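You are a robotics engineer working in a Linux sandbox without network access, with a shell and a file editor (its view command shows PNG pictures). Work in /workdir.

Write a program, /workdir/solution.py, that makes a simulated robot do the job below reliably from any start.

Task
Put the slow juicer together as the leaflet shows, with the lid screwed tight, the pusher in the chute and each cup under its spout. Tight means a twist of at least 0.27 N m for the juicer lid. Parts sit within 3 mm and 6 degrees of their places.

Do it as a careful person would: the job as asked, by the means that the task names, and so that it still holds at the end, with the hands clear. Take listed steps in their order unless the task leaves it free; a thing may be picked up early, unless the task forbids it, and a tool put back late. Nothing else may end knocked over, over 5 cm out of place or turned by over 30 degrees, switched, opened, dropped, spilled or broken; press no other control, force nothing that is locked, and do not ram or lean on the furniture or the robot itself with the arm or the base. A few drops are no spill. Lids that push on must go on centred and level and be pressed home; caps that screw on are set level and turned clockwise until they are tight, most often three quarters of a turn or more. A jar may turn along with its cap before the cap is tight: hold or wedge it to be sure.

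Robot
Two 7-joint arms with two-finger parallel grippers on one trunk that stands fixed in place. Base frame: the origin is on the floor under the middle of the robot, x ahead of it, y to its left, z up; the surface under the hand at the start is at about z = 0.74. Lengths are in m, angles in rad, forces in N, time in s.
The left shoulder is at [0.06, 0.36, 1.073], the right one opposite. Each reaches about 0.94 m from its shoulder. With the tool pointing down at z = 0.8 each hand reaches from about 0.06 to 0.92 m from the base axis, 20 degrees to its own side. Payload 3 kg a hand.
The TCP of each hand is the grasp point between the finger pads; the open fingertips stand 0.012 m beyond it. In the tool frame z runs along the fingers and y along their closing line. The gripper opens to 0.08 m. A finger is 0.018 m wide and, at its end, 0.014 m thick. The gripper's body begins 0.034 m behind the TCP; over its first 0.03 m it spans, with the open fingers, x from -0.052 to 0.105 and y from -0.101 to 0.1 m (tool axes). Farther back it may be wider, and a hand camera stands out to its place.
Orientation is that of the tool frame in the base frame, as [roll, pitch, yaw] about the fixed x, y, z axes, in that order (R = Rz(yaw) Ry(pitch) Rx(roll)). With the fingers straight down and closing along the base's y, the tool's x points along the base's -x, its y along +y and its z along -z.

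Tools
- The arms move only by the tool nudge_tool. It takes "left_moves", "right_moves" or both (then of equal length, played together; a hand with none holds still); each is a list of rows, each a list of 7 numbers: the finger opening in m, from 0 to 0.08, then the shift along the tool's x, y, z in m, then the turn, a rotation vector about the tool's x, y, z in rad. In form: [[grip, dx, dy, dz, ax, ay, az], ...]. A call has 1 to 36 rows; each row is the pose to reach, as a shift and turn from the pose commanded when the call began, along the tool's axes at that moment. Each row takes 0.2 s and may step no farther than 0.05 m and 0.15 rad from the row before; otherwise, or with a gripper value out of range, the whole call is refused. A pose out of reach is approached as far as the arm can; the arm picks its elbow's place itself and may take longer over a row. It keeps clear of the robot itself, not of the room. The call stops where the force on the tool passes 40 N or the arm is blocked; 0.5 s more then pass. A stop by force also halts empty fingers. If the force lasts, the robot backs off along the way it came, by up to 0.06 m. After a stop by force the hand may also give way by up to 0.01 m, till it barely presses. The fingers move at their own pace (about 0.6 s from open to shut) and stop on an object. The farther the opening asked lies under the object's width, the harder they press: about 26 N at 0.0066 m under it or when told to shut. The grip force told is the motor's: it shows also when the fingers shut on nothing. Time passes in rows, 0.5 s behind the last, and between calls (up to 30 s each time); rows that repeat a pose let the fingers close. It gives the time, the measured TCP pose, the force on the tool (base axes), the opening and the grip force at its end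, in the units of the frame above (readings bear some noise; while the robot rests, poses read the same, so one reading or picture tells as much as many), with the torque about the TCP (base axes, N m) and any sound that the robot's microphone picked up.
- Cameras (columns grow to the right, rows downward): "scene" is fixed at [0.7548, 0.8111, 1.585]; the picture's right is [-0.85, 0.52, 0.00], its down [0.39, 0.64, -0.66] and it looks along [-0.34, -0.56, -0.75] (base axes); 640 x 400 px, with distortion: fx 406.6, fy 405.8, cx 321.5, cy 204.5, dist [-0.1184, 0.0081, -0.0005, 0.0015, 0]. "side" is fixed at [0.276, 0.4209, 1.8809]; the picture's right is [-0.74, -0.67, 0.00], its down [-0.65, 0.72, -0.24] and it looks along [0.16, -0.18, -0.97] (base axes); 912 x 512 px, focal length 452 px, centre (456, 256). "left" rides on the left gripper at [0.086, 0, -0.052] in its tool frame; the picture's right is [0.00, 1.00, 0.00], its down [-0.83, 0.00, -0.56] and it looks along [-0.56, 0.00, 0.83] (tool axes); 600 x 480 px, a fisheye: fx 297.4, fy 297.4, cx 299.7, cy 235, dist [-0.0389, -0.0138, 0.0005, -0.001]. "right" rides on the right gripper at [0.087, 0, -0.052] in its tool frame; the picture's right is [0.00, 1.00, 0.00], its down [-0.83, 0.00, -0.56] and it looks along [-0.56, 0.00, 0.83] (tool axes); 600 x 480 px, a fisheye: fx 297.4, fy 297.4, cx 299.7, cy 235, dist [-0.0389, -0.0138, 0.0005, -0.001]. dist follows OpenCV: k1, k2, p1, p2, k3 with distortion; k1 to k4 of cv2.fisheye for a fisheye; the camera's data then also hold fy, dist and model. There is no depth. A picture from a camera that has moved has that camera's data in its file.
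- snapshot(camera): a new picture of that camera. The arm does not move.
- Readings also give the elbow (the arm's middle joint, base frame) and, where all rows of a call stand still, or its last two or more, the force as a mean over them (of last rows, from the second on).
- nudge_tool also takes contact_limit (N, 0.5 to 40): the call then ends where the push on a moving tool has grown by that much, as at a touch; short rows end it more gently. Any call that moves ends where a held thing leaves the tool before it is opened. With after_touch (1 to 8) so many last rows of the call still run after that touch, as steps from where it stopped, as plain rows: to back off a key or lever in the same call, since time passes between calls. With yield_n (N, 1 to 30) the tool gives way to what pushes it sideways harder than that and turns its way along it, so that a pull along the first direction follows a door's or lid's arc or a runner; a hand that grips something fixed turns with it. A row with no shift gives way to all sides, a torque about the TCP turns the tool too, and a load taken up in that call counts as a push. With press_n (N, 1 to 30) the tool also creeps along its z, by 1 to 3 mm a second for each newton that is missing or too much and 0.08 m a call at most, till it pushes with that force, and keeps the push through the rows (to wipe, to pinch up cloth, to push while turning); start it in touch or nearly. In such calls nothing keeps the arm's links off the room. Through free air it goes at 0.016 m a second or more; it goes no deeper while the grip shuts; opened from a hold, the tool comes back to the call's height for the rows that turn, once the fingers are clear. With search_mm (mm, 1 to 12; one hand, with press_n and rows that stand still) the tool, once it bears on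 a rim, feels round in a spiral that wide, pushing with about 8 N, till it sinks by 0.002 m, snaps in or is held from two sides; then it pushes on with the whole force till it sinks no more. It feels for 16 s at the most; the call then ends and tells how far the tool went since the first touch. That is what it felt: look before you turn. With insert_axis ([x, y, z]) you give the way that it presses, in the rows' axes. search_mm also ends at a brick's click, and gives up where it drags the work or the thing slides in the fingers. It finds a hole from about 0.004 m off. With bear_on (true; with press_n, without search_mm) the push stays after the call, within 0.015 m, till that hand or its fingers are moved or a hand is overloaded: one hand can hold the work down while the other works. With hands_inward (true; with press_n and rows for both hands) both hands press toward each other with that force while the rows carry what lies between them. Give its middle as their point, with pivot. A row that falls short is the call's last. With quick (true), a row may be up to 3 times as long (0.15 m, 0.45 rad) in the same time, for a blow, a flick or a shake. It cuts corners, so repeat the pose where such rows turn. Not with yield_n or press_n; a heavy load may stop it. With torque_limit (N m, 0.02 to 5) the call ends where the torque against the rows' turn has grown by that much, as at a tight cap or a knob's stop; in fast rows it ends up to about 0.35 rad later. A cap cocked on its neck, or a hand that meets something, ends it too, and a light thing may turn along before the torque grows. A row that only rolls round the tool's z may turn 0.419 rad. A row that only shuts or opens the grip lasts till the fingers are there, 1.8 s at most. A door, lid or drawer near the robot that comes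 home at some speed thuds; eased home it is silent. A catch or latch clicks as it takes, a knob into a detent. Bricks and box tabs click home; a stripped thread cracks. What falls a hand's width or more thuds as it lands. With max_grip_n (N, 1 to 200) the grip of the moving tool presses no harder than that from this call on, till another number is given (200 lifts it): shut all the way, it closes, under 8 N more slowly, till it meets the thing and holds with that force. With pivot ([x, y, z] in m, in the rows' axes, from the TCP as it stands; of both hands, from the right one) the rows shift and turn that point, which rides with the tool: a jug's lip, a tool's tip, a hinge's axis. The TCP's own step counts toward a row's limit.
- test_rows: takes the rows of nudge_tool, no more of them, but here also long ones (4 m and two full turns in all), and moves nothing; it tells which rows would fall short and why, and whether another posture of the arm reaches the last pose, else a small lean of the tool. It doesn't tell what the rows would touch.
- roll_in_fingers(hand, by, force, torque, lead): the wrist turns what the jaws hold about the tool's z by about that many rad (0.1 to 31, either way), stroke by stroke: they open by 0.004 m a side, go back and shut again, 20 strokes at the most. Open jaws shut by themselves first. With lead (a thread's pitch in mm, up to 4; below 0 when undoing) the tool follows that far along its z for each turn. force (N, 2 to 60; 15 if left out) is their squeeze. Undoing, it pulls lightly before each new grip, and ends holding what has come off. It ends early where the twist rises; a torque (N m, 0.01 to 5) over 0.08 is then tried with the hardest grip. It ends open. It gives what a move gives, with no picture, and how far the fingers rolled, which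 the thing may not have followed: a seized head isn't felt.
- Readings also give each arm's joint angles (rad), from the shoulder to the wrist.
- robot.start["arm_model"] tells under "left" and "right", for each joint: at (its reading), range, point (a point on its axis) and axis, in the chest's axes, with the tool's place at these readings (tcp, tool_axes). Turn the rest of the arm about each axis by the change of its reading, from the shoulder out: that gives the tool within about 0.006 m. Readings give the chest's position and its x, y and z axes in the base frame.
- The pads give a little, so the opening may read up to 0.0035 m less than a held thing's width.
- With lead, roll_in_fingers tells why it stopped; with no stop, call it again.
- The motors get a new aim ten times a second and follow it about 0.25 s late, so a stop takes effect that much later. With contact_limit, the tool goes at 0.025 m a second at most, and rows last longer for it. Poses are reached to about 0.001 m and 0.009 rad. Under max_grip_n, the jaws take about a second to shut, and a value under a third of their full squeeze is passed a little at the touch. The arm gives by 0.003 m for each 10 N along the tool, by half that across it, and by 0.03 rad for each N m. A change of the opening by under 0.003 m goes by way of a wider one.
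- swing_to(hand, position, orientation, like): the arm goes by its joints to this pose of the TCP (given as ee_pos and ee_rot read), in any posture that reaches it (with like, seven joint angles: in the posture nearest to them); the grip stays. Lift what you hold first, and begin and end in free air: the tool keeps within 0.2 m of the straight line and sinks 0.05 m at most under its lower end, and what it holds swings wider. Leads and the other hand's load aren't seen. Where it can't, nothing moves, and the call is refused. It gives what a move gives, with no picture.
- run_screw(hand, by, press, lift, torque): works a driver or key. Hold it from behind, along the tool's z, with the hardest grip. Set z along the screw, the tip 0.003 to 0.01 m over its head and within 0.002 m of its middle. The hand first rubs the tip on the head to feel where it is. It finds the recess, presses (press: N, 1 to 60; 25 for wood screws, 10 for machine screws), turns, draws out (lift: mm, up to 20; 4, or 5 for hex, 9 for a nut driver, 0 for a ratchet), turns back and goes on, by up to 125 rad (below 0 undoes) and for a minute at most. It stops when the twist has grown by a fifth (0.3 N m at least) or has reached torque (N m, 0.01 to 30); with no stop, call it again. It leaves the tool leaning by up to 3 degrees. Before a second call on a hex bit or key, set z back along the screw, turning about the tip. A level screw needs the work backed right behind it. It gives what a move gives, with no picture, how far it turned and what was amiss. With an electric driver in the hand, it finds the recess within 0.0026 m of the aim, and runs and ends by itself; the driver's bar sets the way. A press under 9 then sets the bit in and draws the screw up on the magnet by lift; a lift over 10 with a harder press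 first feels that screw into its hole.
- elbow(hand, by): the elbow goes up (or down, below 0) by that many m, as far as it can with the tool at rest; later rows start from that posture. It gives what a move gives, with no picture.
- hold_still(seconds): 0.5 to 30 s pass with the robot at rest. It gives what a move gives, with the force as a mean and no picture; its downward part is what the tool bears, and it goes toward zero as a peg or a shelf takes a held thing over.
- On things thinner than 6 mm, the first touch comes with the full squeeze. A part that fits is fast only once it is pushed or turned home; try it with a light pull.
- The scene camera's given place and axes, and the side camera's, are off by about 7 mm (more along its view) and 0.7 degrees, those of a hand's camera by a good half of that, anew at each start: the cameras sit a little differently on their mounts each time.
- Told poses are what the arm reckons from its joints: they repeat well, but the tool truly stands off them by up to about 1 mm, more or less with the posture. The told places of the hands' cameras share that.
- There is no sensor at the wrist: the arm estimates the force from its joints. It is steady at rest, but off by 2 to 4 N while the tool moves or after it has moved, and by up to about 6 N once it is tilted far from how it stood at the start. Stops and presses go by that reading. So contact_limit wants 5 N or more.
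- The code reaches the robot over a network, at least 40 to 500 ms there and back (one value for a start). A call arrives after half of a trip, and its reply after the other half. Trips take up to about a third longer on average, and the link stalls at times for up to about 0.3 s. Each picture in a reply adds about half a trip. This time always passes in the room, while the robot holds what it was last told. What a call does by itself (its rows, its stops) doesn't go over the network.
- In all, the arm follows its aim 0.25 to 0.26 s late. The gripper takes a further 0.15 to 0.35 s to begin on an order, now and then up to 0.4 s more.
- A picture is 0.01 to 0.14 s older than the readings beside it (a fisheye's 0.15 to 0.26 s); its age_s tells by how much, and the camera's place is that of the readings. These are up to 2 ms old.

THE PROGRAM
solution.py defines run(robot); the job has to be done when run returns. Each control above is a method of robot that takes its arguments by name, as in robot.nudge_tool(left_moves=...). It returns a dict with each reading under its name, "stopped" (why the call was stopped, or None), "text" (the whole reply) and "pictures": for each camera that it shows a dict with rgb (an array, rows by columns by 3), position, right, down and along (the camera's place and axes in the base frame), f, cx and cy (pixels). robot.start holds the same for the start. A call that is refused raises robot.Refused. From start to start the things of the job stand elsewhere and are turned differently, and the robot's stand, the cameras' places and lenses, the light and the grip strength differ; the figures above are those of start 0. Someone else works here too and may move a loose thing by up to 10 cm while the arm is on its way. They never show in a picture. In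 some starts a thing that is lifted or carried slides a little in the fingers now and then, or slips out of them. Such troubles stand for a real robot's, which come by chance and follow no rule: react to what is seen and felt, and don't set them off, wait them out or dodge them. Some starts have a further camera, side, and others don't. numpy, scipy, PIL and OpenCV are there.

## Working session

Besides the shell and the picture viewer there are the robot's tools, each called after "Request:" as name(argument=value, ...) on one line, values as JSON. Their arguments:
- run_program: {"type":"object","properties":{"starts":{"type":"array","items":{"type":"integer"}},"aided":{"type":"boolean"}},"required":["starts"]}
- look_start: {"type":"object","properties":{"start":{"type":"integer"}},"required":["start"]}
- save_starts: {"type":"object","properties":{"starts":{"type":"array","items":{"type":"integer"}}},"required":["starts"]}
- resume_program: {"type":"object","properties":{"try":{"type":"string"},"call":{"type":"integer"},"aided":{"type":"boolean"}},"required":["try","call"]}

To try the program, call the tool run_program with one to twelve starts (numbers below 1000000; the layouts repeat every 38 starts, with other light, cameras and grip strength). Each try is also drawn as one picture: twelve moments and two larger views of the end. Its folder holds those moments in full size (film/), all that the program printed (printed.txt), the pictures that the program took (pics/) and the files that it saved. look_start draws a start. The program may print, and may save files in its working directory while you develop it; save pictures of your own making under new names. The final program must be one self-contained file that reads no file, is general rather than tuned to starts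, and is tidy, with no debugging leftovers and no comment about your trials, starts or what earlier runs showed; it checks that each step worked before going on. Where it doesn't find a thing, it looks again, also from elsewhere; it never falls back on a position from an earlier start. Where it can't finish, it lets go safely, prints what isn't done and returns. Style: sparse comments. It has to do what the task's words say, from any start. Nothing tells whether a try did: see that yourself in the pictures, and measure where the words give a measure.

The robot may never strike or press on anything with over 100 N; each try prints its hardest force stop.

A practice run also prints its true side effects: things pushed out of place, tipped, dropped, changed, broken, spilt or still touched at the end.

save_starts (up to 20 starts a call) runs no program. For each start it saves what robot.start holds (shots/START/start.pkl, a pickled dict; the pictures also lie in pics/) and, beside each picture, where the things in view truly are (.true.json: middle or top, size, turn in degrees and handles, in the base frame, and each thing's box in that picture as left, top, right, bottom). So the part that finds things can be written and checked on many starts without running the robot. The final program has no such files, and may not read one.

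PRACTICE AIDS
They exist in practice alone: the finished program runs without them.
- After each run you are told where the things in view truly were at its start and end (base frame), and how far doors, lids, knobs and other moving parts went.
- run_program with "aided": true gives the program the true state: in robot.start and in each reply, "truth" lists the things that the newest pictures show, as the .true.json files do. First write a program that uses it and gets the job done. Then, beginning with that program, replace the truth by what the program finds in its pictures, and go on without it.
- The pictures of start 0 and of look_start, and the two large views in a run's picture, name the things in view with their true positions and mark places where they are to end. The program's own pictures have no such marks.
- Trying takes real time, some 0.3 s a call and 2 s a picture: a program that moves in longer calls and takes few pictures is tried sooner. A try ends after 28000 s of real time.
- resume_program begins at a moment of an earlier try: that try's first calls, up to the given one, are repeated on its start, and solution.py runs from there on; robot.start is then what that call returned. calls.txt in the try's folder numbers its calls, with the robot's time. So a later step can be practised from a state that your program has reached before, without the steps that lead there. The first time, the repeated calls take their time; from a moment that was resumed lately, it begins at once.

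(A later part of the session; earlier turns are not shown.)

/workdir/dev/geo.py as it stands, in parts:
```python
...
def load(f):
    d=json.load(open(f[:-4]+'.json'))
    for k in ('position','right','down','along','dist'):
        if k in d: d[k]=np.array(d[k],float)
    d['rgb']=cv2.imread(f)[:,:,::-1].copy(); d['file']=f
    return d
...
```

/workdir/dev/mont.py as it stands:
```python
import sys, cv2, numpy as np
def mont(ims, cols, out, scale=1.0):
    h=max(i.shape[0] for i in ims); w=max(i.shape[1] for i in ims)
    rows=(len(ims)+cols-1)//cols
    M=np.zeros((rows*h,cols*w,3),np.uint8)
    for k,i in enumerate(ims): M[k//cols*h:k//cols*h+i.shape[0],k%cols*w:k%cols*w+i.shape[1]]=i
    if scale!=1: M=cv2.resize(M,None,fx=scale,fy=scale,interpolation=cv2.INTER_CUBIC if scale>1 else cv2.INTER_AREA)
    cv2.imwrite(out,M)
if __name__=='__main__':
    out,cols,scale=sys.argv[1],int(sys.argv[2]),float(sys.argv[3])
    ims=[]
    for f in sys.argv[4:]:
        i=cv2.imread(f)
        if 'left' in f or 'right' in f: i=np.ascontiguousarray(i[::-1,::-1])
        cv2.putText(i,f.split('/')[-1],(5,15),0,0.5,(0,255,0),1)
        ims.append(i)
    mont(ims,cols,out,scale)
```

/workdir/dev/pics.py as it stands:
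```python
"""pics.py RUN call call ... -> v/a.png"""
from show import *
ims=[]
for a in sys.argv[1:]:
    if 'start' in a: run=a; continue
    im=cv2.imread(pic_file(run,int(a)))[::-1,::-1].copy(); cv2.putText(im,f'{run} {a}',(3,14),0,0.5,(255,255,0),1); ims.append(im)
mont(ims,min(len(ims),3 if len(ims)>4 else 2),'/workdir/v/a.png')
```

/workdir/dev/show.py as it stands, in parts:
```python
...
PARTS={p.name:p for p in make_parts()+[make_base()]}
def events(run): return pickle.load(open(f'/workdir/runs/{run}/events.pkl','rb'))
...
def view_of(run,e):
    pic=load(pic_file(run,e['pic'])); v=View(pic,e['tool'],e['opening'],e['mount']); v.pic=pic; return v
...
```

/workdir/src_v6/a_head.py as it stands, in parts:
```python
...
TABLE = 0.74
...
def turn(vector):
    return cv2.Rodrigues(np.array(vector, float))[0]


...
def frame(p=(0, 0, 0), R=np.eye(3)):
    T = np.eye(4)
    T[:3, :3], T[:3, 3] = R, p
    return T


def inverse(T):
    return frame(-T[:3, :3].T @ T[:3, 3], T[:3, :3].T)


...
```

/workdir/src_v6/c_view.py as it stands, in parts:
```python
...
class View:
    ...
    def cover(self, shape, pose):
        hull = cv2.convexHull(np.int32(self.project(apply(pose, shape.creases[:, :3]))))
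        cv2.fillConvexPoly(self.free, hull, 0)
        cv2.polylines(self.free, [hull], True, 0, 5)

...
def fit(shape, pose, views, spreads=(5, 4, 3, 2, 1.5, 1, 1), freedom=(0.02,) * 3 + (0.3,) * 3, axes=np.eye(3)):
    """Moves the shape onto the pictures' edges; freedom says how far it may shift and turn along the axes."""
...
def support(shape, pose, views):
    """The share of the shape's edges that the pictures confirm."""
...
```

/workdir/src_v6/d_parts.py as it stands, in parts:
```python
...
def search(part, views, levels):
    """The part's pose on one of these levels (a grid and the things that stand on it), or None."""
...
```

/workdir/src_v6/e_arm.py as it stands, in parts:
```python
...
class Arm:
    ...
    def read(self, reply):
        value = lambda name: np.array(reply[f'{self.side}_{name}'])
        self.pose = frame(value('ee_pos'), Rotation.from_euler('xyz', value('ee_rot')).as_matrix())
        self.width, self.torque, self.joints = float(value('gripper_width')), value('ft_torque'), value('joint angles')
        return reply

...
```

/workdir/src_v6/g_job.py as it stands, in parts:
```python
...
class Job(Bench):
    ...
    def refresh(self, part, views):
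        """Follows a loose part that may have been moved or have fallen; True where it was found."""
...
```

```bash
cd /workdir; awk '$1>=187 && $1<=420' runs/029_start116/log.txt | cut -c1-200; awk '$1>=480 && $1<=514' runs/029_start116/log.txt | cut -c1-200
```

```text
187   335    refresh cage True p[429.4 270.4  10.7] t0.0 y145 | err[ 1. -1. -0.] true t0 y55.0
187   335    seen cage p[429.4 270.4  10.7] t0.0 y145 | err[ 1. -1. -0.] true t0 y55.0 merit [0.76, 0.74]
187   335    plan ('-0.1', 'left', 'p[454. 306.  75.] lean0 y-35', 'seat', 'p[ 659. -102.  173.] lean0 y-90')
193   346    took cage p[429.7 270.3  10.3] t0.0 y145 pre 0.70 w 4.5 q [ 0.1   0.16  0.03  2.72 -0.03  0.26 -0.45]
198   358    gauge p[ 616.3 -103.1  187.3] t0.7 y92 | err[ 1. -1. -1.] true t0 y2.0 slid [-0.  -0.3  0.2] [  0.  -6. -27.] s0 0.61 max 0.61 k0 w 4.5
198   358    target [ 616.8 -100.7] base [ 614.8 -101.4]
200   360    gauge p[ 617.  -100.8  162.8] t0.0 y90 | err[ 1. -1. -1.] true t0 y0.0 slid [ 0.  -0.3  0.2] [ -1.  -7. -27.] s0 0.59 max 0.59 k0 w 4.5
200   360    target [ 616.8 -100.7] base [ 614.8 -101.4]
201   365    .  {'contact_limit': 8} z172.3 F [-2.5, 1.1, 1.9] T [0.0, -0.2, 0.1] w 0.0045 
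202   365    gaugeN p[ 617.  -101.   108.5] t0.0 y90 | err[ 1. -1. -0.] true t0 y0.0 slid [-0.1 -0.3  0.2] [  2.  -8. -25.] s0 0.46 max 0.46 k0 w 4.5
202   365    pressed True proud -1.1
205   369    sits True p[ 617.9 -101.   108.3] t0.2 y90 | err[ 1. -1. -1.] true t0 y0.0 off seat [ 3.1  0.4 -1. ] s0 0.54 max 0.54 k0
205   369  ===== sieve
211   378    refresh sieve True p[460.9  98.9  10.8] t0.0 y7 | err[ 1. -0. -0.] true t0 y-40.0
211   378    seen sieve p[460.9  98.9  10.8] t0.0 y7 | err[ 1. -0. -0.] true t0 y-40.0 merit [0.74, 0.72]
211   378    plan ('-0.1', 'left', 'p[422.  94.  88.] lean0 y-83', 'seat', 'p[ 576. -101.  186.] lean0 y-90')
214   385    TROUBLE in take the sieve has moved sup 0.09
220   392    refresh sieve True p[474.1 186.2  11.1] t0.0 y5 | err[ 1. -1.  0.] true t0 y-39.0
226   401    refresh sieve True p[474.5 186.4  11. ] t0.0 y12 | err[ 2. -1. -0.] true t0 y-39.0
226   401    seen sieve p[474.5 186.4  11. ] t0.0 y12 | err[ 2. -1. -0.] true t0 y-39.0 merit [0.7, 0.69]
226   401    plan ('-0.1', 'left', 'p[437. 179.  88.] lean0 y-78', 'seat', 'p[ 576. -101.  186.] lean0 y-90')
232   413    took sieve p[474.5 186.5  11. ] t0.1 y12 pre 0.72 w 3.3 q [ 0.44  0.16  0.01  2.66 -0.01  0.32 -0.91]
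236   422    gauge p[ 615.4 -101.2  202.3] t0.9 y2 | err[ 2. -0.  0.] true t0 y-52.0 slid [-1.4 -0.8 -0.3] [  5.  -5. -34.] s0 0.58 max 0.58 k0 w 3.3
236   422    target [ 617.9 -100.6] base [ 614.8 -101.4]
238   424    gauge p[ 618.1 -100.3  177.2] t1.1 y2 | err[ 1. -0.  0.] true t0 y-51.0 slid [-1.3 -0.9 -0.4] [  6.  -3. -36.] s0 0.61 max 0.61 k0 w 3.3
238   424    target [ 617.8 -100.4] base [ 614.8 -101.4]
239   429    .  {'contact_limit': 8} z194.1 F [-2.5, 0.0, -1.5] T [-0.03, -0.13, -0.04] w 0.0033 stopped in row 19 (left hand): CONTACT
239   429    pressed False proud 8.2
241   431    gauge p[ 617.8 -100.4  181.1] t1.1 y3 | err[ 1. -0.  0.] true t0 y-51.0 slid [-1.6 -0.9 -0.5] [  7.   3. -44.] s0 0.61 max 0.63 k0 w 3.3
241   431    target [ 617.7 -100.4] base [ 614.8 -101.4]
243   432    gauge p[ 618.6 -100.   177. ] t1.5 y3 | err[ 0. -0.  0.] true t0 y-51.0 slid [-1.7 -0.8 -0.5] [  8.   2. -44.] s0 0.61 max 0.61 k0 w 3.3
243   432    target [ 617.7 -100.3] base [ 614.8 -101.4]
245   434    gauge p[ 617.2 -100.5  176.6] t0.9 y3 | err[1. 1. 1.] true t0 y-51.0 slid [-1.6 -0.9 -0.5] [  7.   3. -45.] s0 0.60 max 0.61 k0 w 3.3
245   434    target [ 617.7 -100.3] base [ 614.8 -101.4]
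246   439    .  {'contact_limit': 8} z193.1 F [0.0, -0.4, -2.0] T [-0.04, 0.12, 0.01] w 0.0033 stopped in row 19 (left hand): CONTACT
246   439    pressed False proud 7.3
248   441    gauge p[ 617.4 -100.3  180.8] t1.3 y3 | err[ 1. -0. -0.] true t0 y-51.0 slid [-1.7 -0.9 -0.5] [  9.   4. -47.] s0 0.63 max 0.64 k0 w 3.3
248   441    target [ 617.6 -100.2] base [ 614.8 -101.4]
250   442    gauge p[ 617.2 -100.3  176.5] t1.0 y3 | err[ 0. -0.  0.] true t0 y-51.0 slid [-1.8 -0.8 -0.4] [ 10.   5. -46.] s0 0.61 max 0.62 k0 w 3.3
250   442    target [ 617.4 -100.3] base [ 614.8 -101.4]
252   448    .  {'contact_limit': 8} z195.6 F [-0.3, 1.1, -0.4] T [0.02, 0.02, -0.07] w 0.0033 stopped in row 18 (left hand): CONTACT
252   448    pressed False proud 9.7
254   450    gauge p[ 621.1 -100.3  181.1] t0.9 y3 | err[ 1. -0.  0.] true t0 y-51.0 slid [-1.7 -0.9 -0.6] [  8.   2. -45.] s0 0.60 max 0.61 k0 w 3.3
254   450    target [ 617.7 -100.2] base [ 614.8 -101.4]
256   452    gauge p[ 617.9 -100.1  176.6] t1.3 y3 | err[ 1. -0. -0.] true t0 y-51.0 slid [-1.9 -0.8 -0.5] [  8.   4. -50.] s0 0.62 max 0.62 k0 w 3.3
256   452    target [ 617.7 -100.3] base [ 614.8 -101.4]
258   458    .  {'contact_limit': 8} z193.9 F [-1.1, 0.9, -1.3] T [-0.1, -0.03, 0.02] w 0.0033 stopped in row 18 (left hand): CONTACT
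258   458    pressed False proud 8.1
260   460    gauge p[617.8 -99.9 181. ] t1.3 y3 | err[ 1.  0. -0.] true t0 y-51.0 slid [-2.  -0.9 -0.5] [  6.   7. -54.] s0 0.63 max 0.63 k0 w 3.3
260   460    target [ 617.8 -100.4] base [ 614.8 -101.4]
262   461    gauge p[ 617.9 -101.   176.8] t1.4 y4 | err[ 1. -0. -0.] true t0 y-51.0 slid [-2.3 -0.8 -0.5] [  7.   8. -57.] s0 0.61 max 0.61 k0 w 3.3
262   461    target [ 617.5 -100.4] base [ 614.8 -101.4]
264   467    .  {'contact_limit': 8} z195.2 F [-0.4, 0.6, -1.3] T [-0.11, 0.02, -0.13] w 0.0033 stopped in row 18 (left hand): CONTACT
264   467    pressed False proud 9.4
266   469    gauge p[618.6 -98.5 180.8] t1.7 y4 | err[ 1. -0. -0.] true t0 y-51.0 slid [-2.5 -0.8 -0.6] [  9.   5. -63.] s0 0.62 max 0.63 k0 w 3.3
266   469    target [ 617.7 -100.3] base [ 614.8 -101.4]
268   471    gauge p[ 617.2 -100.6  176.8] t1.5 y4 | err[ 1. -1. -0.] true t0 y-51.0 slid [-2.5 -0.8 -0.5] [  8.   6. -66.] s0 0.61 max 0.62 k0 w 3.3
268   471    target [ 617.5 -100.2] base [ 614.8 -101.4]
270   477    .  {'contact_limit': 8} z194.6 F [-0.7, 0.7, -0.9] T [0.05, -0.08, -0.06] w 0.0033 stopped in row 18 (left hand): CONTACT
270   477    pressed False proud 8.9
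272   479    gauge p[ 618.  -101.1  180.2] t1.2 y4 | err[ 1. -0.  0.] true t0 y-51.0 slid [-2.6 -0.8 -0.5] [ 10.   9. -66.] s0 0.61 max 0.62 k0 w 3.3
272   479    plan ('-0.2', 'left', 'p[577. -99. 186.] lean1 y-94', 'RELAY p[444.8 -61.4   0. ] t0.0 y-0', 'p[407. -59.  76.] lean1 y-94')
275   489    gauge p[447.  -62.3  25.2] t1.8 y-0 | err[2. 0. 0.] true t1 y-56.0 slid [-2.6 -0.8 -0.5] [  6.   3. -65.] s0 0.57 max 0.58 k0 w 3.3
275   489    put_down
277   493      .  {'contact_limit': 6} z76.6 F [-0.9, 0.6, 1.0] T [-0.1, -0.06, 0.04] w 0.0033 stopped in row 10 (left hand): CONTACT
295   525    refresh sieve False p[443.7 -61.1  -0.1] t1.5 y-0 | err[-1. -0. -0.] true t0 y-56.0
339   600    refresh sieve False p[445.9 -61.4  -0.7] t0.0 y-6 | err[ 1. -0. -1.] true t0 y-56.0
377   659    refresh sieve True p[445.1 -61.9  -0.1] t0.0 y-2 | err[ 0. -1. -0.] true t0 y-56.0
377   659    seen sieve p[445.1 -61.9  -0.1] t0.0 y-2 | err[ 0. -1. -0.] true t0 y-56.0 merit [0.52, 0.53]
377   659    plan ('0.1', 'left', 'p[409. -49.  77.] lean0 y-110', 'seat', 'p[ 576. -101.  186.] lean0 y-90')
388   682    took sieve p[446.  -61.1  -0.1] t0.0 y-2 pre 0.73 w 3.0 q [ 0.8   0.41  0.06  2.26 -0.06  0.47 -1.01]
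392   691    gauge p[ 615.7 -101.4  202.3] t0.0 y20 | err[ 1. -0.  0.] true t0 y-37.0 slid [-2.  -0.8 -0.2] [  5.  -9. -31.] s0 0.56 max 0.57 k0 w 3.0
392   691    target [ 617.5 -100.3] base [ 614.8 -101.4]
394   693    gauge p[ 617.  -100.3  176.3] t0.0 y20 | err[ 1. -0.  0.] true t0 y-37.0 slid [-1.9 -0.8 -0.2] [  6.  -5. -30.] s0 0.62 max 0.62 k0 w 3.0
394   693    target [ 617.6 -100.1] base [ 614.8 -101.4]
396   694    gauge p[ 617.  -100.4  176.3] t0.0 y20 | err[1. 0. 0.] true t0 y-37.0 slid [-1.9 -0.8 -0.2] [  6.  -4. -30.] s0 0.61 max 0.61 k0 w 3.0
396   694    target [ 617.8 -100.2] base [ 614.8 -101.4]
398   696    gauge p[ 618.6 -100.2  177.3] t0.0 y20 | err[ 1. -0.  0.] true t0 y-37.0 slid [-2.1 -0.8 -0.1] [  7.  -5. -32.] s0 0.60 max 0.61 k0 w 3.0
399   701    .  {'contact_limit': 8} z192.9 F [-0.3, -0.4, -1.9] T [0.02, -0.06, -0.13] w 0.003 stopped in row 19 (left hand): CONTACT
399   701    pressed False proud 6.7
401   703    gauge p[617.3 -99.  181.8] t0.0 y22 | err[ 1.  0. -0.] true t1 y-37.0 slid [-3.2 -0.7 -0.4] [  6.  16. -58.] s0 0.61 max 0.63 k0 w 3.0
401   703    target [ 617.5 -100.4] base [ 614.8 -101.4]
403   705    gauge p[617.6 -99.8 176.7] t0.0 y21 | err[ 1.  0. -0.] true t0 y-37.0 slid [-3.1 -0.7 -0.5] [  8.  16. -56.] s0 0.60 max 0.61 k0 w 3.0
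403   705    target [ 617.6 -100.1] base [ 614.8 -101.4]
404   710    .  {'contact_limit': 8} z193.2 F [-1.6, 0.4, -3.1] T [-0.17, -0.17, -0.07] w 0.003 stopped in row 19 (left hand): CONTACT
404   710    pressed False proud 7.4
406   712    gauge p[617.2 -98.8 181. ] t0.0 y22 | err[ 1. -1.  0.] true t1 y-37.0 slid [-3.5 -0.7 -0.5] [ 12.  38. -64.] s0 0.60 max 0.63 k0 w 3.0
406   712    target [ 617.6 -100.3] base [ 614.8 -101.4]
408   713    gauge p[ 617.9 -100.6  177. ] t0.0 y22 | err[ 1. -1. -0.] true t0 y-37.0 slid [-3.6 -0.7 -0.6] [ 12.  37. -67.] s0 0.61 max 0.63 k0 w 3.0
408   713    target [ 617.9 -100.5] base [ 614.8 -101.4]
410   719    .  {'contact_limit': 8} z195.0 F [-0.9, 0.6, 0.1] T [-0.28, -0.03, -0.04] w 0.003 stopped in row 19 (left hand): CONTACT
410   719    pressed False proud 9.4
412   721    gauge p[620.3 -98.3 180.2] t1.3 y22 | err[ 1. -0.  0.] true t2 y-36.0 slid [-3.8 -0.6 -0.7] [ 15.  66. -72.] s0 0.61 max 0.62 k0 w 3.0
412   721    target [ 617.8 -100.3] base [ 614.8 -101.4]
414   723    gauge p[ 618.3 -100.8  177.6] t0.0 y22 | err[ 1.  0. -0.] true t0 y-36.0 slid [-3.6 -0.6 -0.6] [ 15.  68. -63.] s0 0.58 max 0.60 k0 w 3.0
414   723    target [ 618.  -100.8] base [ 614.8 -101.4]
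416   729    .  {'contact_limit': 8} z185.1 F [-3.3, 1.6, 3.3] T [-0.09, -0.25, 0.04] w 0.003 
417   729    gaugeN p[ 618.8 -101.   108.6] t0.0 y21 | err[ 2. -1. -0.] true t0 y-36.0 slid [-3.6 -0.4 -0.2] [  6.  71. -55.] s0 0.58 max 0.59 k0 w 3.0
417   729    pressed True proud -0.6
420   734    sits True p[ 618.4 -101.3  108.7] t0.6 y21 | err[ 1. -1. -0.] true t0 y-36.0 off seat [ 3.5  0.2 -0.6] s0 0.71 max 0.71 k0
420   734  ===== auger
480   848    refresh lid True p[ 658.  -330.6   10.8] t0.0 y5 | err[ 0. -2. -0.] true t0 y-69.0
480   848    seen lid p[ 658.  -330.6   10.8] t0.0 y5 | err[ 0. -2. -0.] true t0 y-69.0 merit [0.54, 0.53]
480   848    plan ('0.1', 'right', 'p[ 658. -331.  105.] lean0 y59', 'seat', 'p[ 615. -101.  245.] lean0 y-144')
486   858    took lid p[ 657.6 -330.6   10.6] t0.1 y5 pre 0.49 w 44.7 q [ 0.11  0.48 -0.06  2.04  0.04  0.62 -1.01]
491   871    gauge p[ 615.4 -103.9  201.8] t0.0 y161 | err[ 1. -2. -0.] true t0 y88.0 slid [-1.1 -0.6  0.4] [-0. -8. 22.] s0 0.50 max 0.50 k0 w 44.7
491   871    target [ 616.7 -101.6] base [ 615.2 -101.4]
493   873    gauge p[ 616.1 -101.7  176.6] t0.0 y162 | err[-0. -2. -0.] true t0 y88.0 slid [-1.  -0.7  0.4] [-2. -8. 12.] s0 0.50 max 0.50 k0 w 44.7
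493   873    target [ 616.4 -101.8] base [ 615.2 -101.4]
494   875    .  {'contact_limit': 8} z254.1 F [-0.7, -1.5, 0.2] T [0.12, -0.06, -0.12] w 0.0447 stopped in row 8 (right hand): CONTACT
494   875    pressed False proud 8.4
496   877    gauge p[ 615.8 -102.1  181.5] t0.5 y162 | err[ 0. -2. -0.] true t0 y88.0 slid [-1.1 -0.6  0.3] [ -5. -21.   9.] s0 0.50 max 0.51 k0 w 44.7
496   877    target [ 616.2 -102.2] base [ 615.2 -101.4]
498   878    gauge p[ 616.1 -102.   176.4] t0.9 y163 | err[ 0. -1. -1.] true t1 y88.0 slid [-1.1 -0.7  0.3] [ -5. -20. -14.] s0 0.50 max 0.50 k0 w 44.7
498   878    target [ 616.4 -102.2] base [ 615.2 -101.4]
499   882    .  {'contact_limit': 8} z245.4 F [-1.9, -0.9, 5.0] T [0.01, 0.04, -0.08] w 0.0447 
500   882    gaugeN p[ 616.3 -102.2  151.2] t1.0 y163 | err[ 0. -2.  0.] true t0 y88.0 slid [-1.4 -0.7  0.3] [ -4. -24. -20.] s0 0.51 max 0.52 k0 w 44.7
501   889    .  {'press_n': 5, 'torque_limit': 0.38} z243.9 F [1.1, 3.0, 3.8] T [0.35, -0.21, 0.0] w 0.0447 
502   895    .  {'press_n': 5, 'torque_limit': 0.38} z242.7 F [3.6, 0.8, 1.8] T [0.07, -0.07, -0.09] w 0.0447 
503   901    .  {'press_n': 5, 'torque_limit': 0.38} z241.1 F [1.5, -1.3, 0.3] T [0.37, -0.03, -0.15] w 0.0447 stopped in row 27 (right hand): the torque grew by the amount asked
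504   902    .  {'press_n': 5} z240.9 F [0.3, -1.8, 3.6] T [0.26, -0.1, 0.35] w 0.0447 
505   903    .  {'press_n': 5} z240.9 F [0.1, -1.1, 3.8] T [0.23, -0.07, 0.26] w 0.0447 
506   904    .  {'press_n': 5} z240.8 F [2.2, -2.5, 2.8] T [0.21, 0.02, 0.31] w 0.045 
507   905    .  {'press_n': 5} z240.7 F [1.4, -2.6, 3.5] T [-0.01, -0.06, 0.4] w 0.045 
508   906    .  {'press_n': 5} z240.7 F [1.8, -2.2, 3.6] T [0.02, -0.03, 0.35] w 0.045 
509   908    .  {'press_n': 5} z240.7 F [1.7, -2.9, 5.9] T [-0.04, 0.05, 0.23] w 0.0447 
510   909    .  {'press_n': 5} z240.6 F [0.6, -1.5, 4.0] T [0.0, -0.05, 0.18] w 0.0444 
511   910    .  {'press_n': 5} z240.7 F [-0.1, -0.7, 3.4] T [0.1, -0.12, 0.02] w 0.0438 
511   910    pressed True proud -4.9
514   914    sits True p[ 615.9 -102.   146.3] t0.0 y-129 | err[ 1. -2. -1.] true t0 y177.0 off seat [ 0.6 -0.6 -5. ] s0 0.65 max 0.65 k0
514   914  ===== pusher
```

```bash
cd /workdir; cat > dev/t_press.py <<'E'
import glob,re,sys,collections
R=collections.defaultdict(list)
for f in sorted(glob.glob('/workdir/runs/*/log.txt')):
    run=f.split('/')[-2]
    if int(run[:3])<int(sys.argv[1]): continue
    part=None; seq=[]
    for l in list(open(f))+['===== end']:
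        if '=====' in l:
            if seq: R[part].append((run,seq))
            part=l.split('=====')[1].strip(); seq=[]
        m=re.search(r'pressed (\w+) proud (\S+)',l)
        if m: seq.append(('T' if m[1]=='True' else 'F')+m[2])
for p,v in R.items():
    bad=[(r,s) for r,s in v if any(x[0]=='F' for x in s)]
    print(p,len(v),len(bad))
    for r,s in bad: print('    ',r,' '.join(s))
E
python3 dev/t_press.py 19; grep -c "refresh.*False" runs/02[2-9]*/log.txt | grep -v ":0"; cd dev; python3 pics.py 029_start116 289 295 333 339 371 377
```

```text
juice cup 78 0
pulp cup 78 0
bowl 77 6
     020_start49 F3.8 T0.9
     021_start24 F6.6 F9.4 F6.8 F7.9 F9.0 T0.3
     022_start60 F6.2 T-0.6
     023_start58 F4.8 T0.2
     023_start64 F6.4 T-0.1
     026_start90 F7.6 F9.9 F9.5 T0.5
seal 77 3
     020_start57 F23.3 T5.2
     025_start80 F23.9 T4.6
     025_start87 F23.6 F13.8 F25.0 T6.0
cage 73 0
sieve 73 8
     019_start42 F7.5 F6.5 F9.0 T-0.2
     021_start22 F8.1 T-0.5
     025_start78 F8.0 F8.5 F9.6 F8.9 F9.2 F9.6 F6.9 F7.3 F9.7 T-0.2
     025_start82 F7.5 T0.1
     025_start85 F7.4 F7.8 F8.6 T-0.8
     026_start92 F7.7 F7.6 F9.7 F7.4 F8.0 F9.3 F8.4 F8.2 F9.6 F9.1 T-0.4
     029_start116 F8.2 F7.3 F9.7 F8.1 F9.4 F8.9 F6.7 F7.4 F9.4 T-0.6
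     029_start123 F7.8 F6.8 F7.7 T-0.6
auger 70 2
     021_start23 F5.5 T-0.9
     023_start63 F2.7 T-2.1
lid 68 6
     021_start23 F9.6 F9.3 F9.4 F9.0 F8.9 F9.4 F9.5 F9.3 F9.7 T-4.3
     023_start62 F8.8 F8.3 F7.9 T-6.1
     024_start64 F8.4 T-10.3
     026_start92 F9.2 F8.1 T-4.4
     029_start116 F8.4 T-4.9
     029_start121 F8.2 T-4.3
pusher 69 0
runs/023_start62/log.txt:1
runs/025_start87/log.txt:1
runs/026_start92/log.txt:1
runs/027_start98/log.txt:7
runs/029_start116/log.txt:2Traceback (most recent call last):
  File "/workdir/dev/pics.py", line 6, in <module>
    im=cv2.imread(pic_file(run,int(a)))[::-1,::-1].copy(); cv2.putText(im,f'{run} {a}',(3,14),0,0.5,(255,255,0),1); ims.append(im)
                  ~~~~~~~~^^^^^^^^^^^^
  File "/workdir/dev/show.py", line 9, in pic_file
    return dict(zip(calls[::-1],files[::-1]))[n]
           ~~~~~~~~~~~~~~~~~~~~~~~~~~~~~~~~~~^^^
KeyError: 289
```

```bash
cd /workdir; cat dev/pics.py dev/show.py | head -60; grep snapshot runs/029_start116/calls.txt | awk '{print $1}' | tr '\n' ' '
```

```text
"""pics.py RUN call call ... -> v/a.png"""
from show import *
ims=[]
for a in sys.argv[1:]:
    if 'start' in a: run=a; continue
    im=cv2.imread(pic_file(run,int(a)))[::-1,::-1].copy(); cv2.putText(im,f'{run} {a}',(3,14),0,0.5,(255,255,0),1); ims.append(im)
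mont(ims,min(len(ims),3 if len(ims)>4 else 2),'/workdir/v/a.png')
"""show.py RUN kind name|pic... -> v/a.png"""
from util import *
exec(src('d'))
PARTS={p.name:p for p in make_parts()+[make_base()]}
def events(run): return pickle.load(open(f'/workdir/runs/{run}/events.pkl','rb'))
def pic_file(run,n):
    calls=[int(l.split()[0]) for l in open(f'/workdir/runs/{run}/calls.txt') if 'snapshot' in l]
    files=sorted((f for f in glob.glob(f'/workdir/runs/{run}/pics/*.png') if not f.split('/')[-1].startswith('000')),key=lambda f:int(f.split('/')[-1].split('_')[0]))
    return dict(zip(calls[::-1],files[::-1]))[n]
def view_of(run,e):
    pic=load(pic_file(run,e['pic'])); v=View(pic,e['tool'],e['opening'],e['mount']); v.pic=pic; return v
if __name__=='__main__':
    run=sys.argv[1]; ims=[]; seen=set()
    for e in events(run):
        if (str(e['pic']) in sys.argv[2:] or (e['kind'] in sys.argv[2:] and (e['name'] in sys.argv[2:] or len(sys.argv)==3))) and e['pic'] not in seen:
            seen.add(e['pic']); v=view_of(run,e); im=overlay(v,[(PARTS[e['name']].shape,e['pose'])],size=400,pad=25)
            cv2.putText(im,f"{e['pic']} {e['kind']}",(3,12),0,0.45,(255,255,0),1); ims.append(im)
    mont(ims[:12],min(len(ims),3 if len(ims)<10 else 4),'/workdir/v/a.png')
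5 8 11 14 17 20 24 27 34 37 40 43 46 49 52 57 60 68 75 77 79 81 84 94 97 100 107 109 111 114 122 126 129 137 139 141 143 146 153 157 160 168 170 172 175 184 187 190 198 200 202 205 208 211 214 217 220 223 226 229 236 238 241 243 245 248 250 254 256 260 262 266 268 272 275 292 295 303 306 309 316 322 330 336 339 348 351 354 361 364 368 373 377 385 392 394 396 398 401 403 406 408 412 414 417 420 427 431 434 442 453 457 460 467 469 471 474 477 480 483 491 493 496 498 500 514 518 521 524 532 534 536 539 
```

```bash
cd /workdir/dev; python3 pics.py 029_start116 238 245 292 295 336 339
```

```text
(no output)
```

View /workdir/v/a.png

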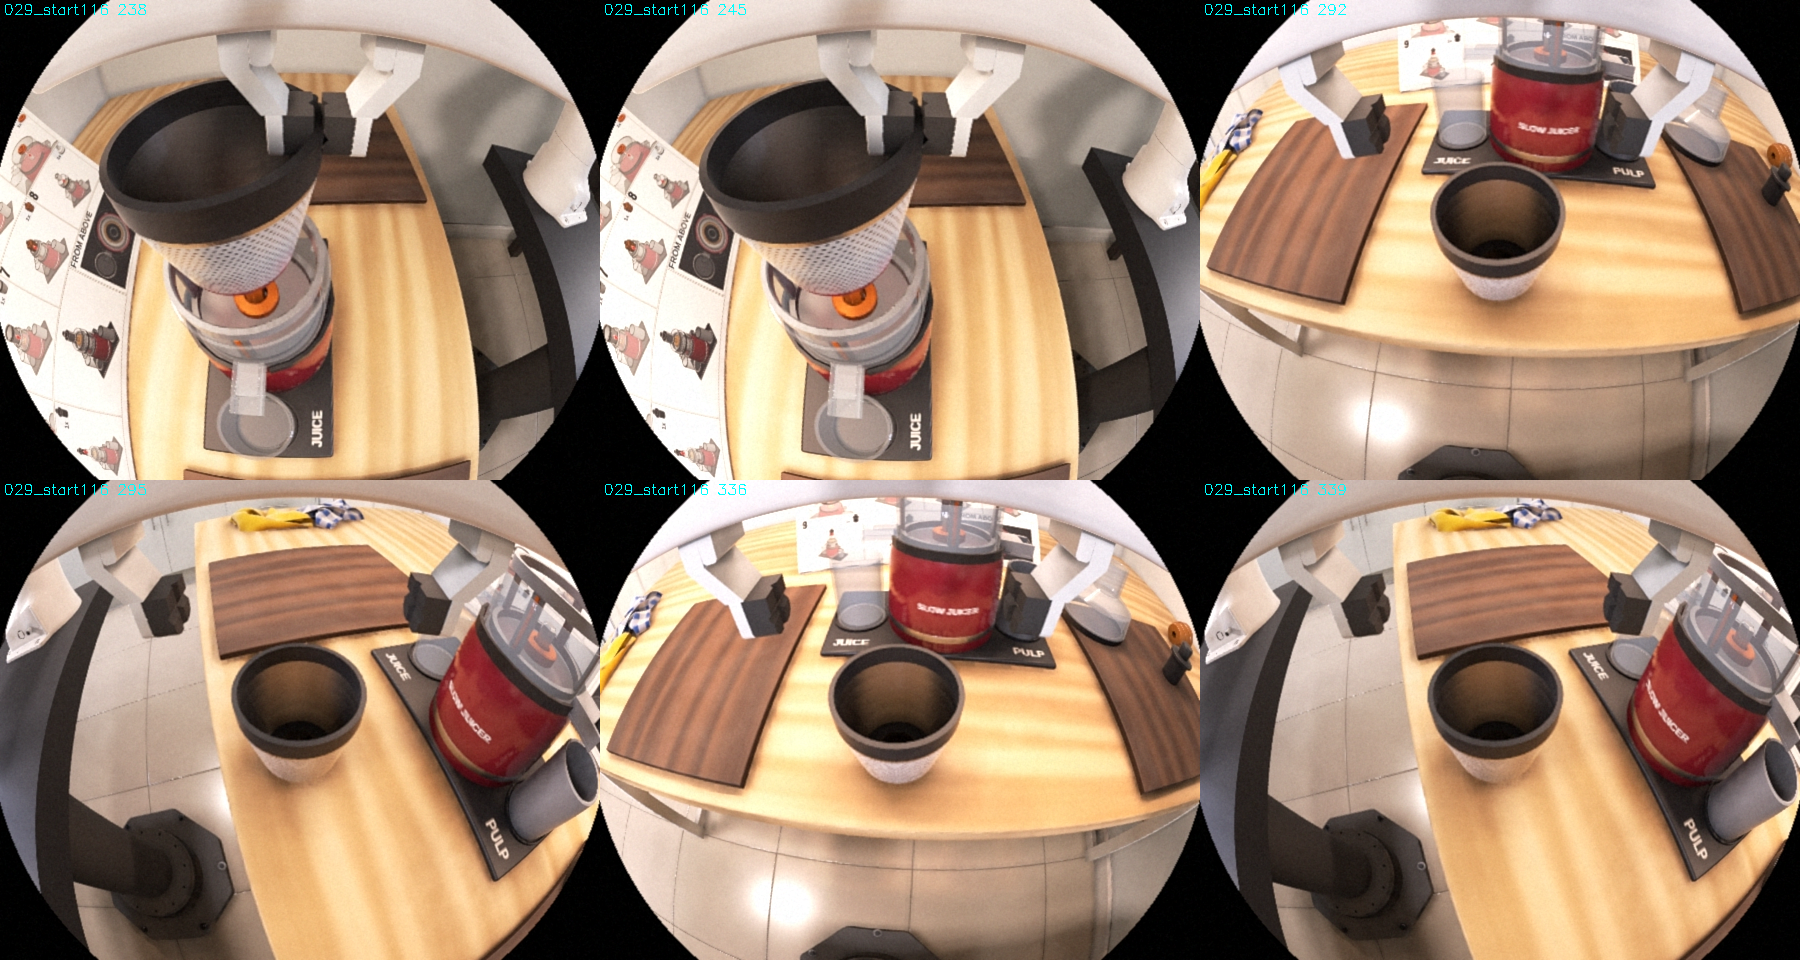

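```bash
cd /workdir/dev; cat util.py; cat > t_sieve.py <<'E'
from show import *
import re
for f in sorted(glob.glob('/workdir/runs/*/log.txt')):
    run=f.split('/')[-2]
    if int(run[:3])<22 or int(run[:3]) in (24,27,28): continue
    L=list(open(f)); 
    try: ev=events(run); calls={c[0]:c for c in pickle.load(open(f'/workdir/runs/{run}/calls.pkl','rb'))}
    except Exception: continue
    part=None; last=None; out=[]; seal=None
    for l in L:
        if '=====' in l: part=l.split('=====')[1].strip()
        w=l.split()
        if part=='sieve' and ' gauge p' in l: last=int(w[0])
        if part=='sieve' and ' target ' in l: tg=[np.array(x.split(),float) for x in re.findall(r'\[(.*?)\]',l)]
        m=re.search(r'pressed (\w+) proud (\S+)',l)
        if m and part=='sieve':
            e=[e for e in ev if e['pic']==last and e['kind']=='gauge'][0]; v=view_of(run,e); v.cover(PARTS['sieve'].shape,e['pose'])
            s0=frame([*tg[1]/1000,TABLE+0.1094])
            sp=fit(PARTS['seal'].shape,s0,[v],(4,3,2,1.5,1,1),(0.002,0.002,1e-4,1e-4,1e-4,0.002))
            n=max(k for k in calls if k<=int(w[0]) and calls[k][2].get('contact_limit')==8); c=calls[n]; side=e['side']
            # commanded end pose of the press
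            prev=calls[max(k for k in calls if k<n)][3]
            P=frame(prev[side+'_ee_pos'],Rotation.from_euler('xyz',prev[side+'_ee_rot']).as_matrix()); row=c[2][side+'_moves'][-1]
            T=P@frame(row[1:4],turn(row[4:]))@inverse(e['tool'])@e['pose']
            d=(T[:2,3]-sp[:2,3])*1000
            out.append('%s%.1f(%.1f,%.1f s%.2f)'%(m[1][0],np.hypot(*d),*d,support(PARTS['seal'].shape,sp,[v])))
    print(run,' '.join(out),flush=True)
E
python3 t_sieve.py
```

```text
import sys, glob, pickle, json, time
sys.path.insert(0,'/workdir/dev')
from geo import load, runpics
from mont import mont
def src(*names):
    return '\n'.join(open(f).read() for n in names for f in sorted(glob.glob(f'/workdir/src/{n}*.py')))
exec(src('a','b','c'))
# camera in the tool frame, from the start readings
def cam_in_tool(side,start):
    s=pickle.load(open(f'/workdir/shots/{start}/start.pkl','rb')); p=s['pictures'][side]
    T=frame(s[side+'_ee_pos'],Rotation.from_euler('xyz',s[side+'_ee_rot']).as_matrix())
    return inverse(T)@frame(p['position'],np.array([p[k] for k in ('right','down','along')]).T)
def mkview(pic,start,opening=0.08,mount=np.eye(4)):
    side='left' if 'left' in pic['file'] else 'right'
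    told=frame(pic['position'],np.array([pic[k] for k in ('right','down','along')]).T)
    v=View(pic,told@inverse(cam_in_tool(side,start)),opening,mount); v.pic=pic; v.side=side
    return v
def overlay(v,items,size=470,pad=10,whole=False):
    es=[(v.project(apply(T,e[0])),e[2]) for S,T in items for e in [v.edges(S,T)]]
    uv=np.vstack([e[0] for e in es]); w=np.concatenate([e[1] for e in es])
    if whole or len(uv)==0: lo=np.zeros(2); k=size/600; sz=(size,int(size*0.8))
    else: lo=uv.min(0)-pad; k=size/(uv.max(0)+pad-lo).max(); sz=(size,size)
    rgb=np.float32(v.pic['rgb'])*(0.6+0.4*v.free[...,None])
    im=cv2.warpAffine(rgb,np.array([[k,0,-k*lo[0]],[0,k,-k*lo[1]]]),sz,flags=cv2.INTER_CUBIC); im=(255*(np.clip(im,0,255)/255.)**0.75).astype(np.uint8)[:,:,::-1].copy()
    for u,ww in zip((uv-lo)*k,w): cv2.circle(im,(int(round(u[0]*8)),int(round(u[1]*8))),6,(0,255,0) if ww>0.5 else (255,120,0),-1,cv2.LINE_AA,3)
    return np.ascontiguousarray(im[::-1,::-1])
def vec(T): return np.round(np.r_[T[:3,3],turn_of(T[:3,:3])]*1000,1)
np.set_printoptions(suppress=True,linewidth=200,precision=3)
022_start103 T2.7(-0.7,2.6 s0.67)
022_start27 T2.0(-1.3,-1.5 s0.72)Traceback (most recent call last):
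  File "/workdir/dev/t_sieve.py", line 17, in <module>
    e=[e for e in ev if e['pic']==last and e['kind']=='gauge'][0]; v=view_of(run,e); v.cover(PARTS['sieve'].shape,e['pose'])
                                                                     ~~~~~~~^^^^^^^
  File "/workdir/dev/show.py", line 11, in view_of
    pic=load(pic_file(run,e['pic'])); v=View(pic,e['tool'],e['opening'],e['mount']); v.pic=pic; return v
             ~~~~~~~~^^^^^^^^^^^^^^
  File "/workdir/dev/show.py", line 9, in pic_file
    return dict(zip(calls[::-1],files[::-1]))[n]
           ~~~~~~~~~~~~~~~~~~~~~~~~~~~~~~~~~~^^^
KeyError: 246
```

```bash
cd /workdir/dev; ls ../runs/029_start116/pics | wc -l; ls ../runs/022_start58/pics 2>/dev/null| wc -l; python3 - <<'E'
s=open('t_sieve.py').read()
s=s.replace("e=[e for e in ev if e['pic']==last and e['kind']=='gauge'][0]; v=view_of(run,e); v.cover(PARTS['sieve'].shape,e['pose'])",
"""e=[e for e in ev if e['pic']==last and e['kind']=='gauge'][0]
            try: v=view_of(run,e)
            except KeyError: continue
            v.cover(PARTS['sieve'].shape,e['pose'])""").replace("print(run,","if out: print(run,").replace("int(run[:3])<22","int(run[:3])<19")
open('t_sieve.py','w').write(s)
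E
python3 t_sieve.py
```

```text
274
0
019_start18 T1.1(-0.1,-1.1 s0.71)
019_start38 T1.7(1.5,0.8 s0.64)
019_start40 T3.0(1.6,2.5 s0.72)
019_start41 T2.9(-2.1,2.0 s0.63)
019_start42 F0.8(-0.8,-0.2 s0.72) F0.9(-0.6,-0.6 s0.71) F1.5(1.0,-1.1 s0.68) T2.0(-1.5,-1.3 s0.72)
019_start43 T2.6(0.8,2.4 s0.70)
019_start45 T2.2(2.1,0.5 s0.61)
019_start46 T1.1(0.7,-0.8 s0.73)
019_start48 T2.0(0.5,-2.0 s0.66)
019_start50 T2.1(1.0,-1.9 s0.65)
019_start52 T1.4(0.2,1.3 s0.71)
019_start53 T1.9(-1.3,1.4 s0.64)
020_start39 T3.2(-2.6,1.9 s0.71)
020_start44 T2.1(1.4,1.5 s0.73)
020_start47 T3.1(2.0,2.4 s0.68)
020_start57 T2.3(2.2,0.6 s0.69)
021_start20 T1.0(-0.5,-0.9 s0.70)
021_start21 T3.1(0.7,3.0 s0.71)
021_start22 F1.8(0.4,-1.8 s0.69) T1.6(0.7,-1.4 s0.73)
021_start23 T2.3(-2.0,-1.1 s0.65)
021_start24 T2.7(1.6,-2.2 s0.66)
021_start25 T2.3(-0.3,2.3 s0.70)
021_start26 T1.7(1.5,-0.9 s0.74)
021_start27 T2.8(-2.7,-0.9 s0.72)
022_start103 T2.7(-0.7,2.6 s0.67)
022_start27 T2.0(-1.3,-1.5 s0.72)
022_start65 T1.4(0.7,-1.2 s0.69)
023_start102 T0.8(-0.3,0.8 s0.73)
023_start56 T2.5(2.3,-0.9 s0.73)
023_start58 T1.1(1.1,-0.0 s0.70)
023_start59 T2.4(1.6,-1.8 s0.72)
023_start62 T3.0(-1.8,-2.3 s0.70)
023_start63 T2.7(2.7,-0.1 s0.71)
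023_start64 T0.9(0.3,0.8 s0.64)
023_start76 T0.8(-0.4,0.7 s0.64)
025_start77 T1.9(-1.6,-1.0 s0.73)
025_start78 F0.2(-0.1,0.2 s0.74) F0.7(-0.1,0.7 s0.71) F2.7(2.7,0.4 s0.71) F0.4(0.2,0.4 s0.70) F2.2(1.4,1.6 s0.71) F1.5(1.3,-0.8 s0.69) F1.0(-0.6,0.9 s0.72) F1.2(-1.1,0.5 s0.71) F1.9(1.9,0.4 s0.67) T0.7(-0.6,0.4 s0.71)
025_start79 T1.4(-0.0,1.4 s0.69)
025_start80 T2.8(-2.8,-0.3 s0.67)
025_start81 T2.8(-2.6,1.0 s0.74)
025_start82 F2.2(0.6,2.1 s0.70) T1.4(0.3,1.4 s0.71)
025_start84 T1.6(1.3,1.0 s0.70)
025_start85 F2.2(1.9,-0.9 s0.72) F2.6(2.5,-0.7 s0.69) F2.4(2.1,-1.0 s0.72) T1.0(-0.2,-1.0 s0.70)
025_start87 T2.4(2.4,-0.0 s0.72)
025_start88 T0.3(0.1,-0.3 s0.66)
026_start100 T2.1(-1.6,-1.4 s0.67)
026_start89 T2.3(2.3,0.3 s0.68)
026_start90 T2.8(-0.9,2.6 s0.65)
026_start91 T0.7(-0.1,-0.7 s0.65)
026_start92 F1.6(0.9,1.4 s0.64) F1.3(0.5,1.2 s0.65) F2.3(2.3,-0.0 s0.64) F0.1(-0.1,-0.0 s0.66) F1.0(0.9,0.3 s0.60) F2.1(0.9,-1.9 s0.59) F0.7(0.2,0.7 s0.67) F0.4(-0.1,0.4 s0.65) F2.0(1.9,-0.7 s0.64) F0.8(-0.5,-0.6 s0.64) T0.9(0.7,0.5 s0.65)
026_start93 T1.8(1.3,1.3 s0.70)
026_start94 T2.7(0.0,2.7 s0.70)
026_start95 T3.1(0.4,3.1 s0.69)
026_start96 T2.3(-1.8,1.5 s0.70)
026_start97 T0.8(-0.1,-0.8 s0.70)
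029_start114 T3.2(1.9,2.5 s0.66)
029_start115 T1.9(0.6,-1.9 s0.71)
029_start116 F0.3(-0.3,0.1 s0.69) F0.4(-0.4,-0.0 s0.70) F2.6(2.6,0.5 s0.70) F0.4(0.3,0.4 s0.71) F2.1(1.4,1.6 s0.68) F1.5(1.2,-0.8 s0.69) F0.8(-0.7,-0.4 s0.69) F1.7(-1.4,-0.8 s0.70) F1.8(1.8,-0.1 s0.71) T0.7(-0.5,-0.5 s0.70)
029_start117 T2.5(-2.1,1.3 s0.68)
029_start118 T2.3(-1.1,-2.0 s0.73)
029_start119 T0.6(-0.6,-0.0 s0.68)
029_start120 T2.0(-0.8,1.8 s0.71)
029_start122 T1.9(1.2,1.4 s0.67)
029_start123 F3.4(1.6,3.0 s0.69) F3.0(1.3,2.7 s0.70) F1.4(1.3,0.6 s0.68) T1.2(-1.1,0.5 s0.66)
029_start97 T1.4(-0.2,-1.4 s0.71)
029_start98 T2.0(-1.6,-1.2 s0.70)
```

```bash
cd /workdir; cat > solution.py <<'E'
import numpy as np
from scipy.spatial.transform import Rotation
def run(robot):
    r = robot.nudge_tool(left_moves=[[0,0,0,0,0,0,0]])
    P0 = np.array(r['left_ee_pos']); R = Rotation.from_euler('xyz', r['left_ee_rot']).as_matrix()
    print(P0, r['left_ee_rot'])
    def go(p, step, **k):
        nonlocal r
        d = p - np.array(r['left_ee_pos']); n = max(1, int(np.ceil(np.linalg.norm(d) / step)))
        r = robot.nudge_tool(left_moves=[[0, *(R.T @ d * (i + 1) / n).tolist(), 0, 0, 0] for i in range(n)], **k)
    def truth():
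        t = {x['name']: x for x in robot.snapshot(camera='left')['truth']}
        return ' '.join('%s%s' % (n[:4], np.round(np.array(t[n]['centre']) * 1000 - [615, -100, 740], 1)) for n in ('sieve basket', 'wiper cage', 'shaft seal', 'juicer bowl') if n in t)
    top = 0.74 + 0.201
    go(np.r_[P0[:2], top], 0.004)
    print(truth())
    for dx, dy in [(0,0),(-1,0),(-2,0),(-3,0),(-4,0),(-5,0),(0,0),(1.5,0),(3,0),(0,0),(0,1.5),(0,3),(0,0),(0,-1.5),(0,-3),(0,0)]:
        p = P0[:2] + np.array([dx, dy]) / 1000
        go(np.r_[p, top], 0.002)
        go(np.r_[p, 0.74 + 0.185], 0.001, contact_limit=6)
        print(dx, dy, np.round(np.array(r['left_ee_pos']) * 1000 - [*(P0[:2] * 1000), 740], 1), r['left_ft_force'], r['left_ft_torque'], (r['stopped'] or '')[:20], truth())
        go(np.r_[r['left_ee_pos'][:2], top], 0.004)
E
```

```text
(no output)
```

Request:
resume_program(try="029_start116", call=238, aided=true)

```text
start 116: the program ran to its end; ended at 520 s after 67 calls; force stops 0; side effects: juicer sieve is still touched; picture: runs/030_start116/film.png
truly, at the start (base frame, m): juice cup middle [0.431, -0.127, 0.779], turned 161.0 degrees; pulp cup middle [0.431, -0.44, 0.79], turned -108.0 degrees; juicer bowl middle [0.657, 0.268, 0.777], turned 17.0 degrees; shaft seal middle [0.77, -0.415, 0.745], turned -43.0 degrees; wiper cage middle [0.428, 0.271, 0.782], turned 55.0 degrees; sieve basket middle [0.46, 0.099, 0.789], turned -40.0 degrees; auger middle [0.701, -0.623, 0.768], turned -170.0 degrees; pusher middle [0.57, -0.458, 0.785], turned -147.0 degrees; juicer lid middle [0.658, -0.329, 0.804], turned -69.0 degrees; juicer lid board middle [0.557, -0.415, 0.745], turned -86.0 degrees; juicer basket board middle [0.552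, 0.189, 0.745], turned -91.0 degrees; slow juicer base middle [0.615, -0.1, 0.808], turned -90.0 degrees; bearing block middle [0.895, 0.177, 1.419], turned -90.0 degrees; slow juicer leaflet middle [0.882, -0.074, 0.873], turned -82.0 degrees; bearing block middle [0.937, 0.177, 1.419], turned -90.0 degrees
truly, at the end (base frame, m): juice cup middle [0.616, -0.008, 0.787], turned -164.0 degrees; pulp cup middle [0.616, -0.193, 0.787], turned -71.0 degrees; juicer bowl middle [0.616, -0.1, 0.871], turned -90.0 degrees; shaft seal middle [0.615, -0.101, 0.854], turned 31.0 degrees; wiper cage middle [0.617, -0.1, 0.88], turned -1.0 degrees; sieve basket middle [0.617, -0.101, 0.903], turned -51.0 degrees; auger middle [0.701, -0.623, 0.768], turned -170.0 degrees; pusher middle [0.57, -0.458, 0.785], turned -147.0 degrees; juicer lid middle [0.658, -0.329, 0.804], turned -69.0 degrees; slow juicer base middle [0.615, -0.1, 0.808], turned -90.0 degrees; slow juicer leaflet middle [0.882, -0.074, 0.873], turned -82.0 degrees; juicer basket board middle [0.552, 0.189, 0.745], turned -91.0 degrees; juicer lid board middle [0.557, -0.415, 0.745], turned -86.0 degrees
  0. 131.]
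-1 0 [-1.200e+00 -1.000e-01  1.858e+02] [-0.2, 0.3, 1.2] [0.03, 0.07, -0.05]  siev[  1.   0. 147.] wipe[  2.   0. 140.] shaf[  0.   0. 114.] juic[  1.   0. 131.]
-2 0 [-2.200e+00 -1.000e-01  1.857e+02] [0.1, 0.4, -0.8] [-0.03, 0.09, 0.04]  siev[  0.   0. 147.] wipe[  2.   0. 140.] shaf[  0.   0. 114.] juic[  1.   0. 131.]
-3 0 [ -2.5  -0.3 185.6] [0.5, 0.4, 0.5] [-0.03, 0.08, -0.06]  siev[  0.   0. 147.] wipe[  1.   0. 140.] shaf[  0.   0. 114.] juic[  1.   0. 131.]
-4 0 [ -3.4  -0.5 185.6] [-1.7, 1.7, -0.7] [-0.21, -0.14, 0.03]  siev[ -1.   0. 147.] wipe[  0.   0. 140.] shaf[ -1.   0. 114.] juic[  1.   0. 131.]
-5 0 [ -5.    0.5 185.7] [-0.4, 1.3, -0.1] [-0.23, 0.03, 0.06]  siev[ -3.   0. 147.] wipe[ -1.   0. 140.] shaf[ -1.   0. 114.] juic[  1.   0. 131.]
0 0 [-1.000e-01 -7.000e-01  1.956e+02] [-0.1, 0.4, 0.0] [-0.11, 0.03, -0.01] stopped in row 11 (l siev[  2.  -1. 157.] wipe[ -1.   0. 140.] shaf[ -1.   0. 114.] juic[  1.   0. 131.]
1.5 0 [ 1.500e+00 -1.000e-01  1.956e+02] [-1.0, 0.6, 0.2] [0.04, 0.01, 0.04] stopped in row 11 (l siev[  4.   0. 157.] wipe[  0.   0. 140.] shaf[ -1.  -1. 114.] juic[  1.   0. 131.]
3 0 [  3.2  -0.2 195.6] [-1.4, 0.2, -1.4] [-0.02, -0.06, 0.15] stopped in row 12 (l siev[  5.   0. 157.] wipe[  2.   0. 140.] shaf[ -1.  -1. 114.] juic[  1.   0. 131.]
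0 0 [ -0.2  -0.2 194.6] [-0.8, 1.5, -2.4] [-0.21, 0.02, 0.07] stopped in row 12 (l siev[  2.   0. 156.] wipe[  2.   0. 140.] shaf[ -1.  -1. 114.] juic[  1.   0. 131.]
0 1.5 [ -0.2   1.4 195.2] [-2.2, 0.9, 1.6] [-0.06, -0.13, 0.0] stopped in row 10 (l siev[  2.   1. 156.] wipe[  2.   0. 140.] shaf[  0.  -1. 114.] juic[  1.   0. 131.]
0 3 [1.000e-01 2.800e+00 1.955e+02] [-0.3, 0.0, 1.1] [0.06, -0.15, -0.04] stopped in row 11 (l siev[  2.   3. 157.] wipe[  2.   0. 140.] shaf[  0.  -1. 114.] juic[  1.   0. 131.]
0 0 [ -0.4  -0.5 194.4] [-0.3, 1.5, -1.2] [-0.29, -0.03, 0.0] stopped in row 12 (l siev[  2.  -1. 156.] wipe[  2.   0. 140.] shaf[  0.  -1. 114.] juic[  1.   0. 131.]
0 -1.5 [ -0.5  -1.4 194.1] [0.6, 0.6, -0.2] [-0.13, 0.32, -0.08] stopped in row 12 (l siev[  1.  -2. 155.] wipe[  2.   0. 140.] shaf[  0.  -1. 114.] juic[  1.   0. 131.]
0 -3 [  0.2  -2.7 195. ] [-0.7, -0.9, -0.2] [0.08, 0.13, -0.04] stopped in row 11 (l siev[  2.  -3. 156.] wipe[  2.   0. 140.] shaf[  0.  -1. 114.] juic[  1.   0. 131.]
0 0 [ -0.4  -0.4 192.8] [-2.2, 2.5, -3.4] [-0.22, -0.07, -0.07] stopped in row 13 (l siev[  2.  -1. 155.] wipe[  2.   0. 140.] shaf[  0.  -1. 114.] juic[  1.   0. 131.]
```

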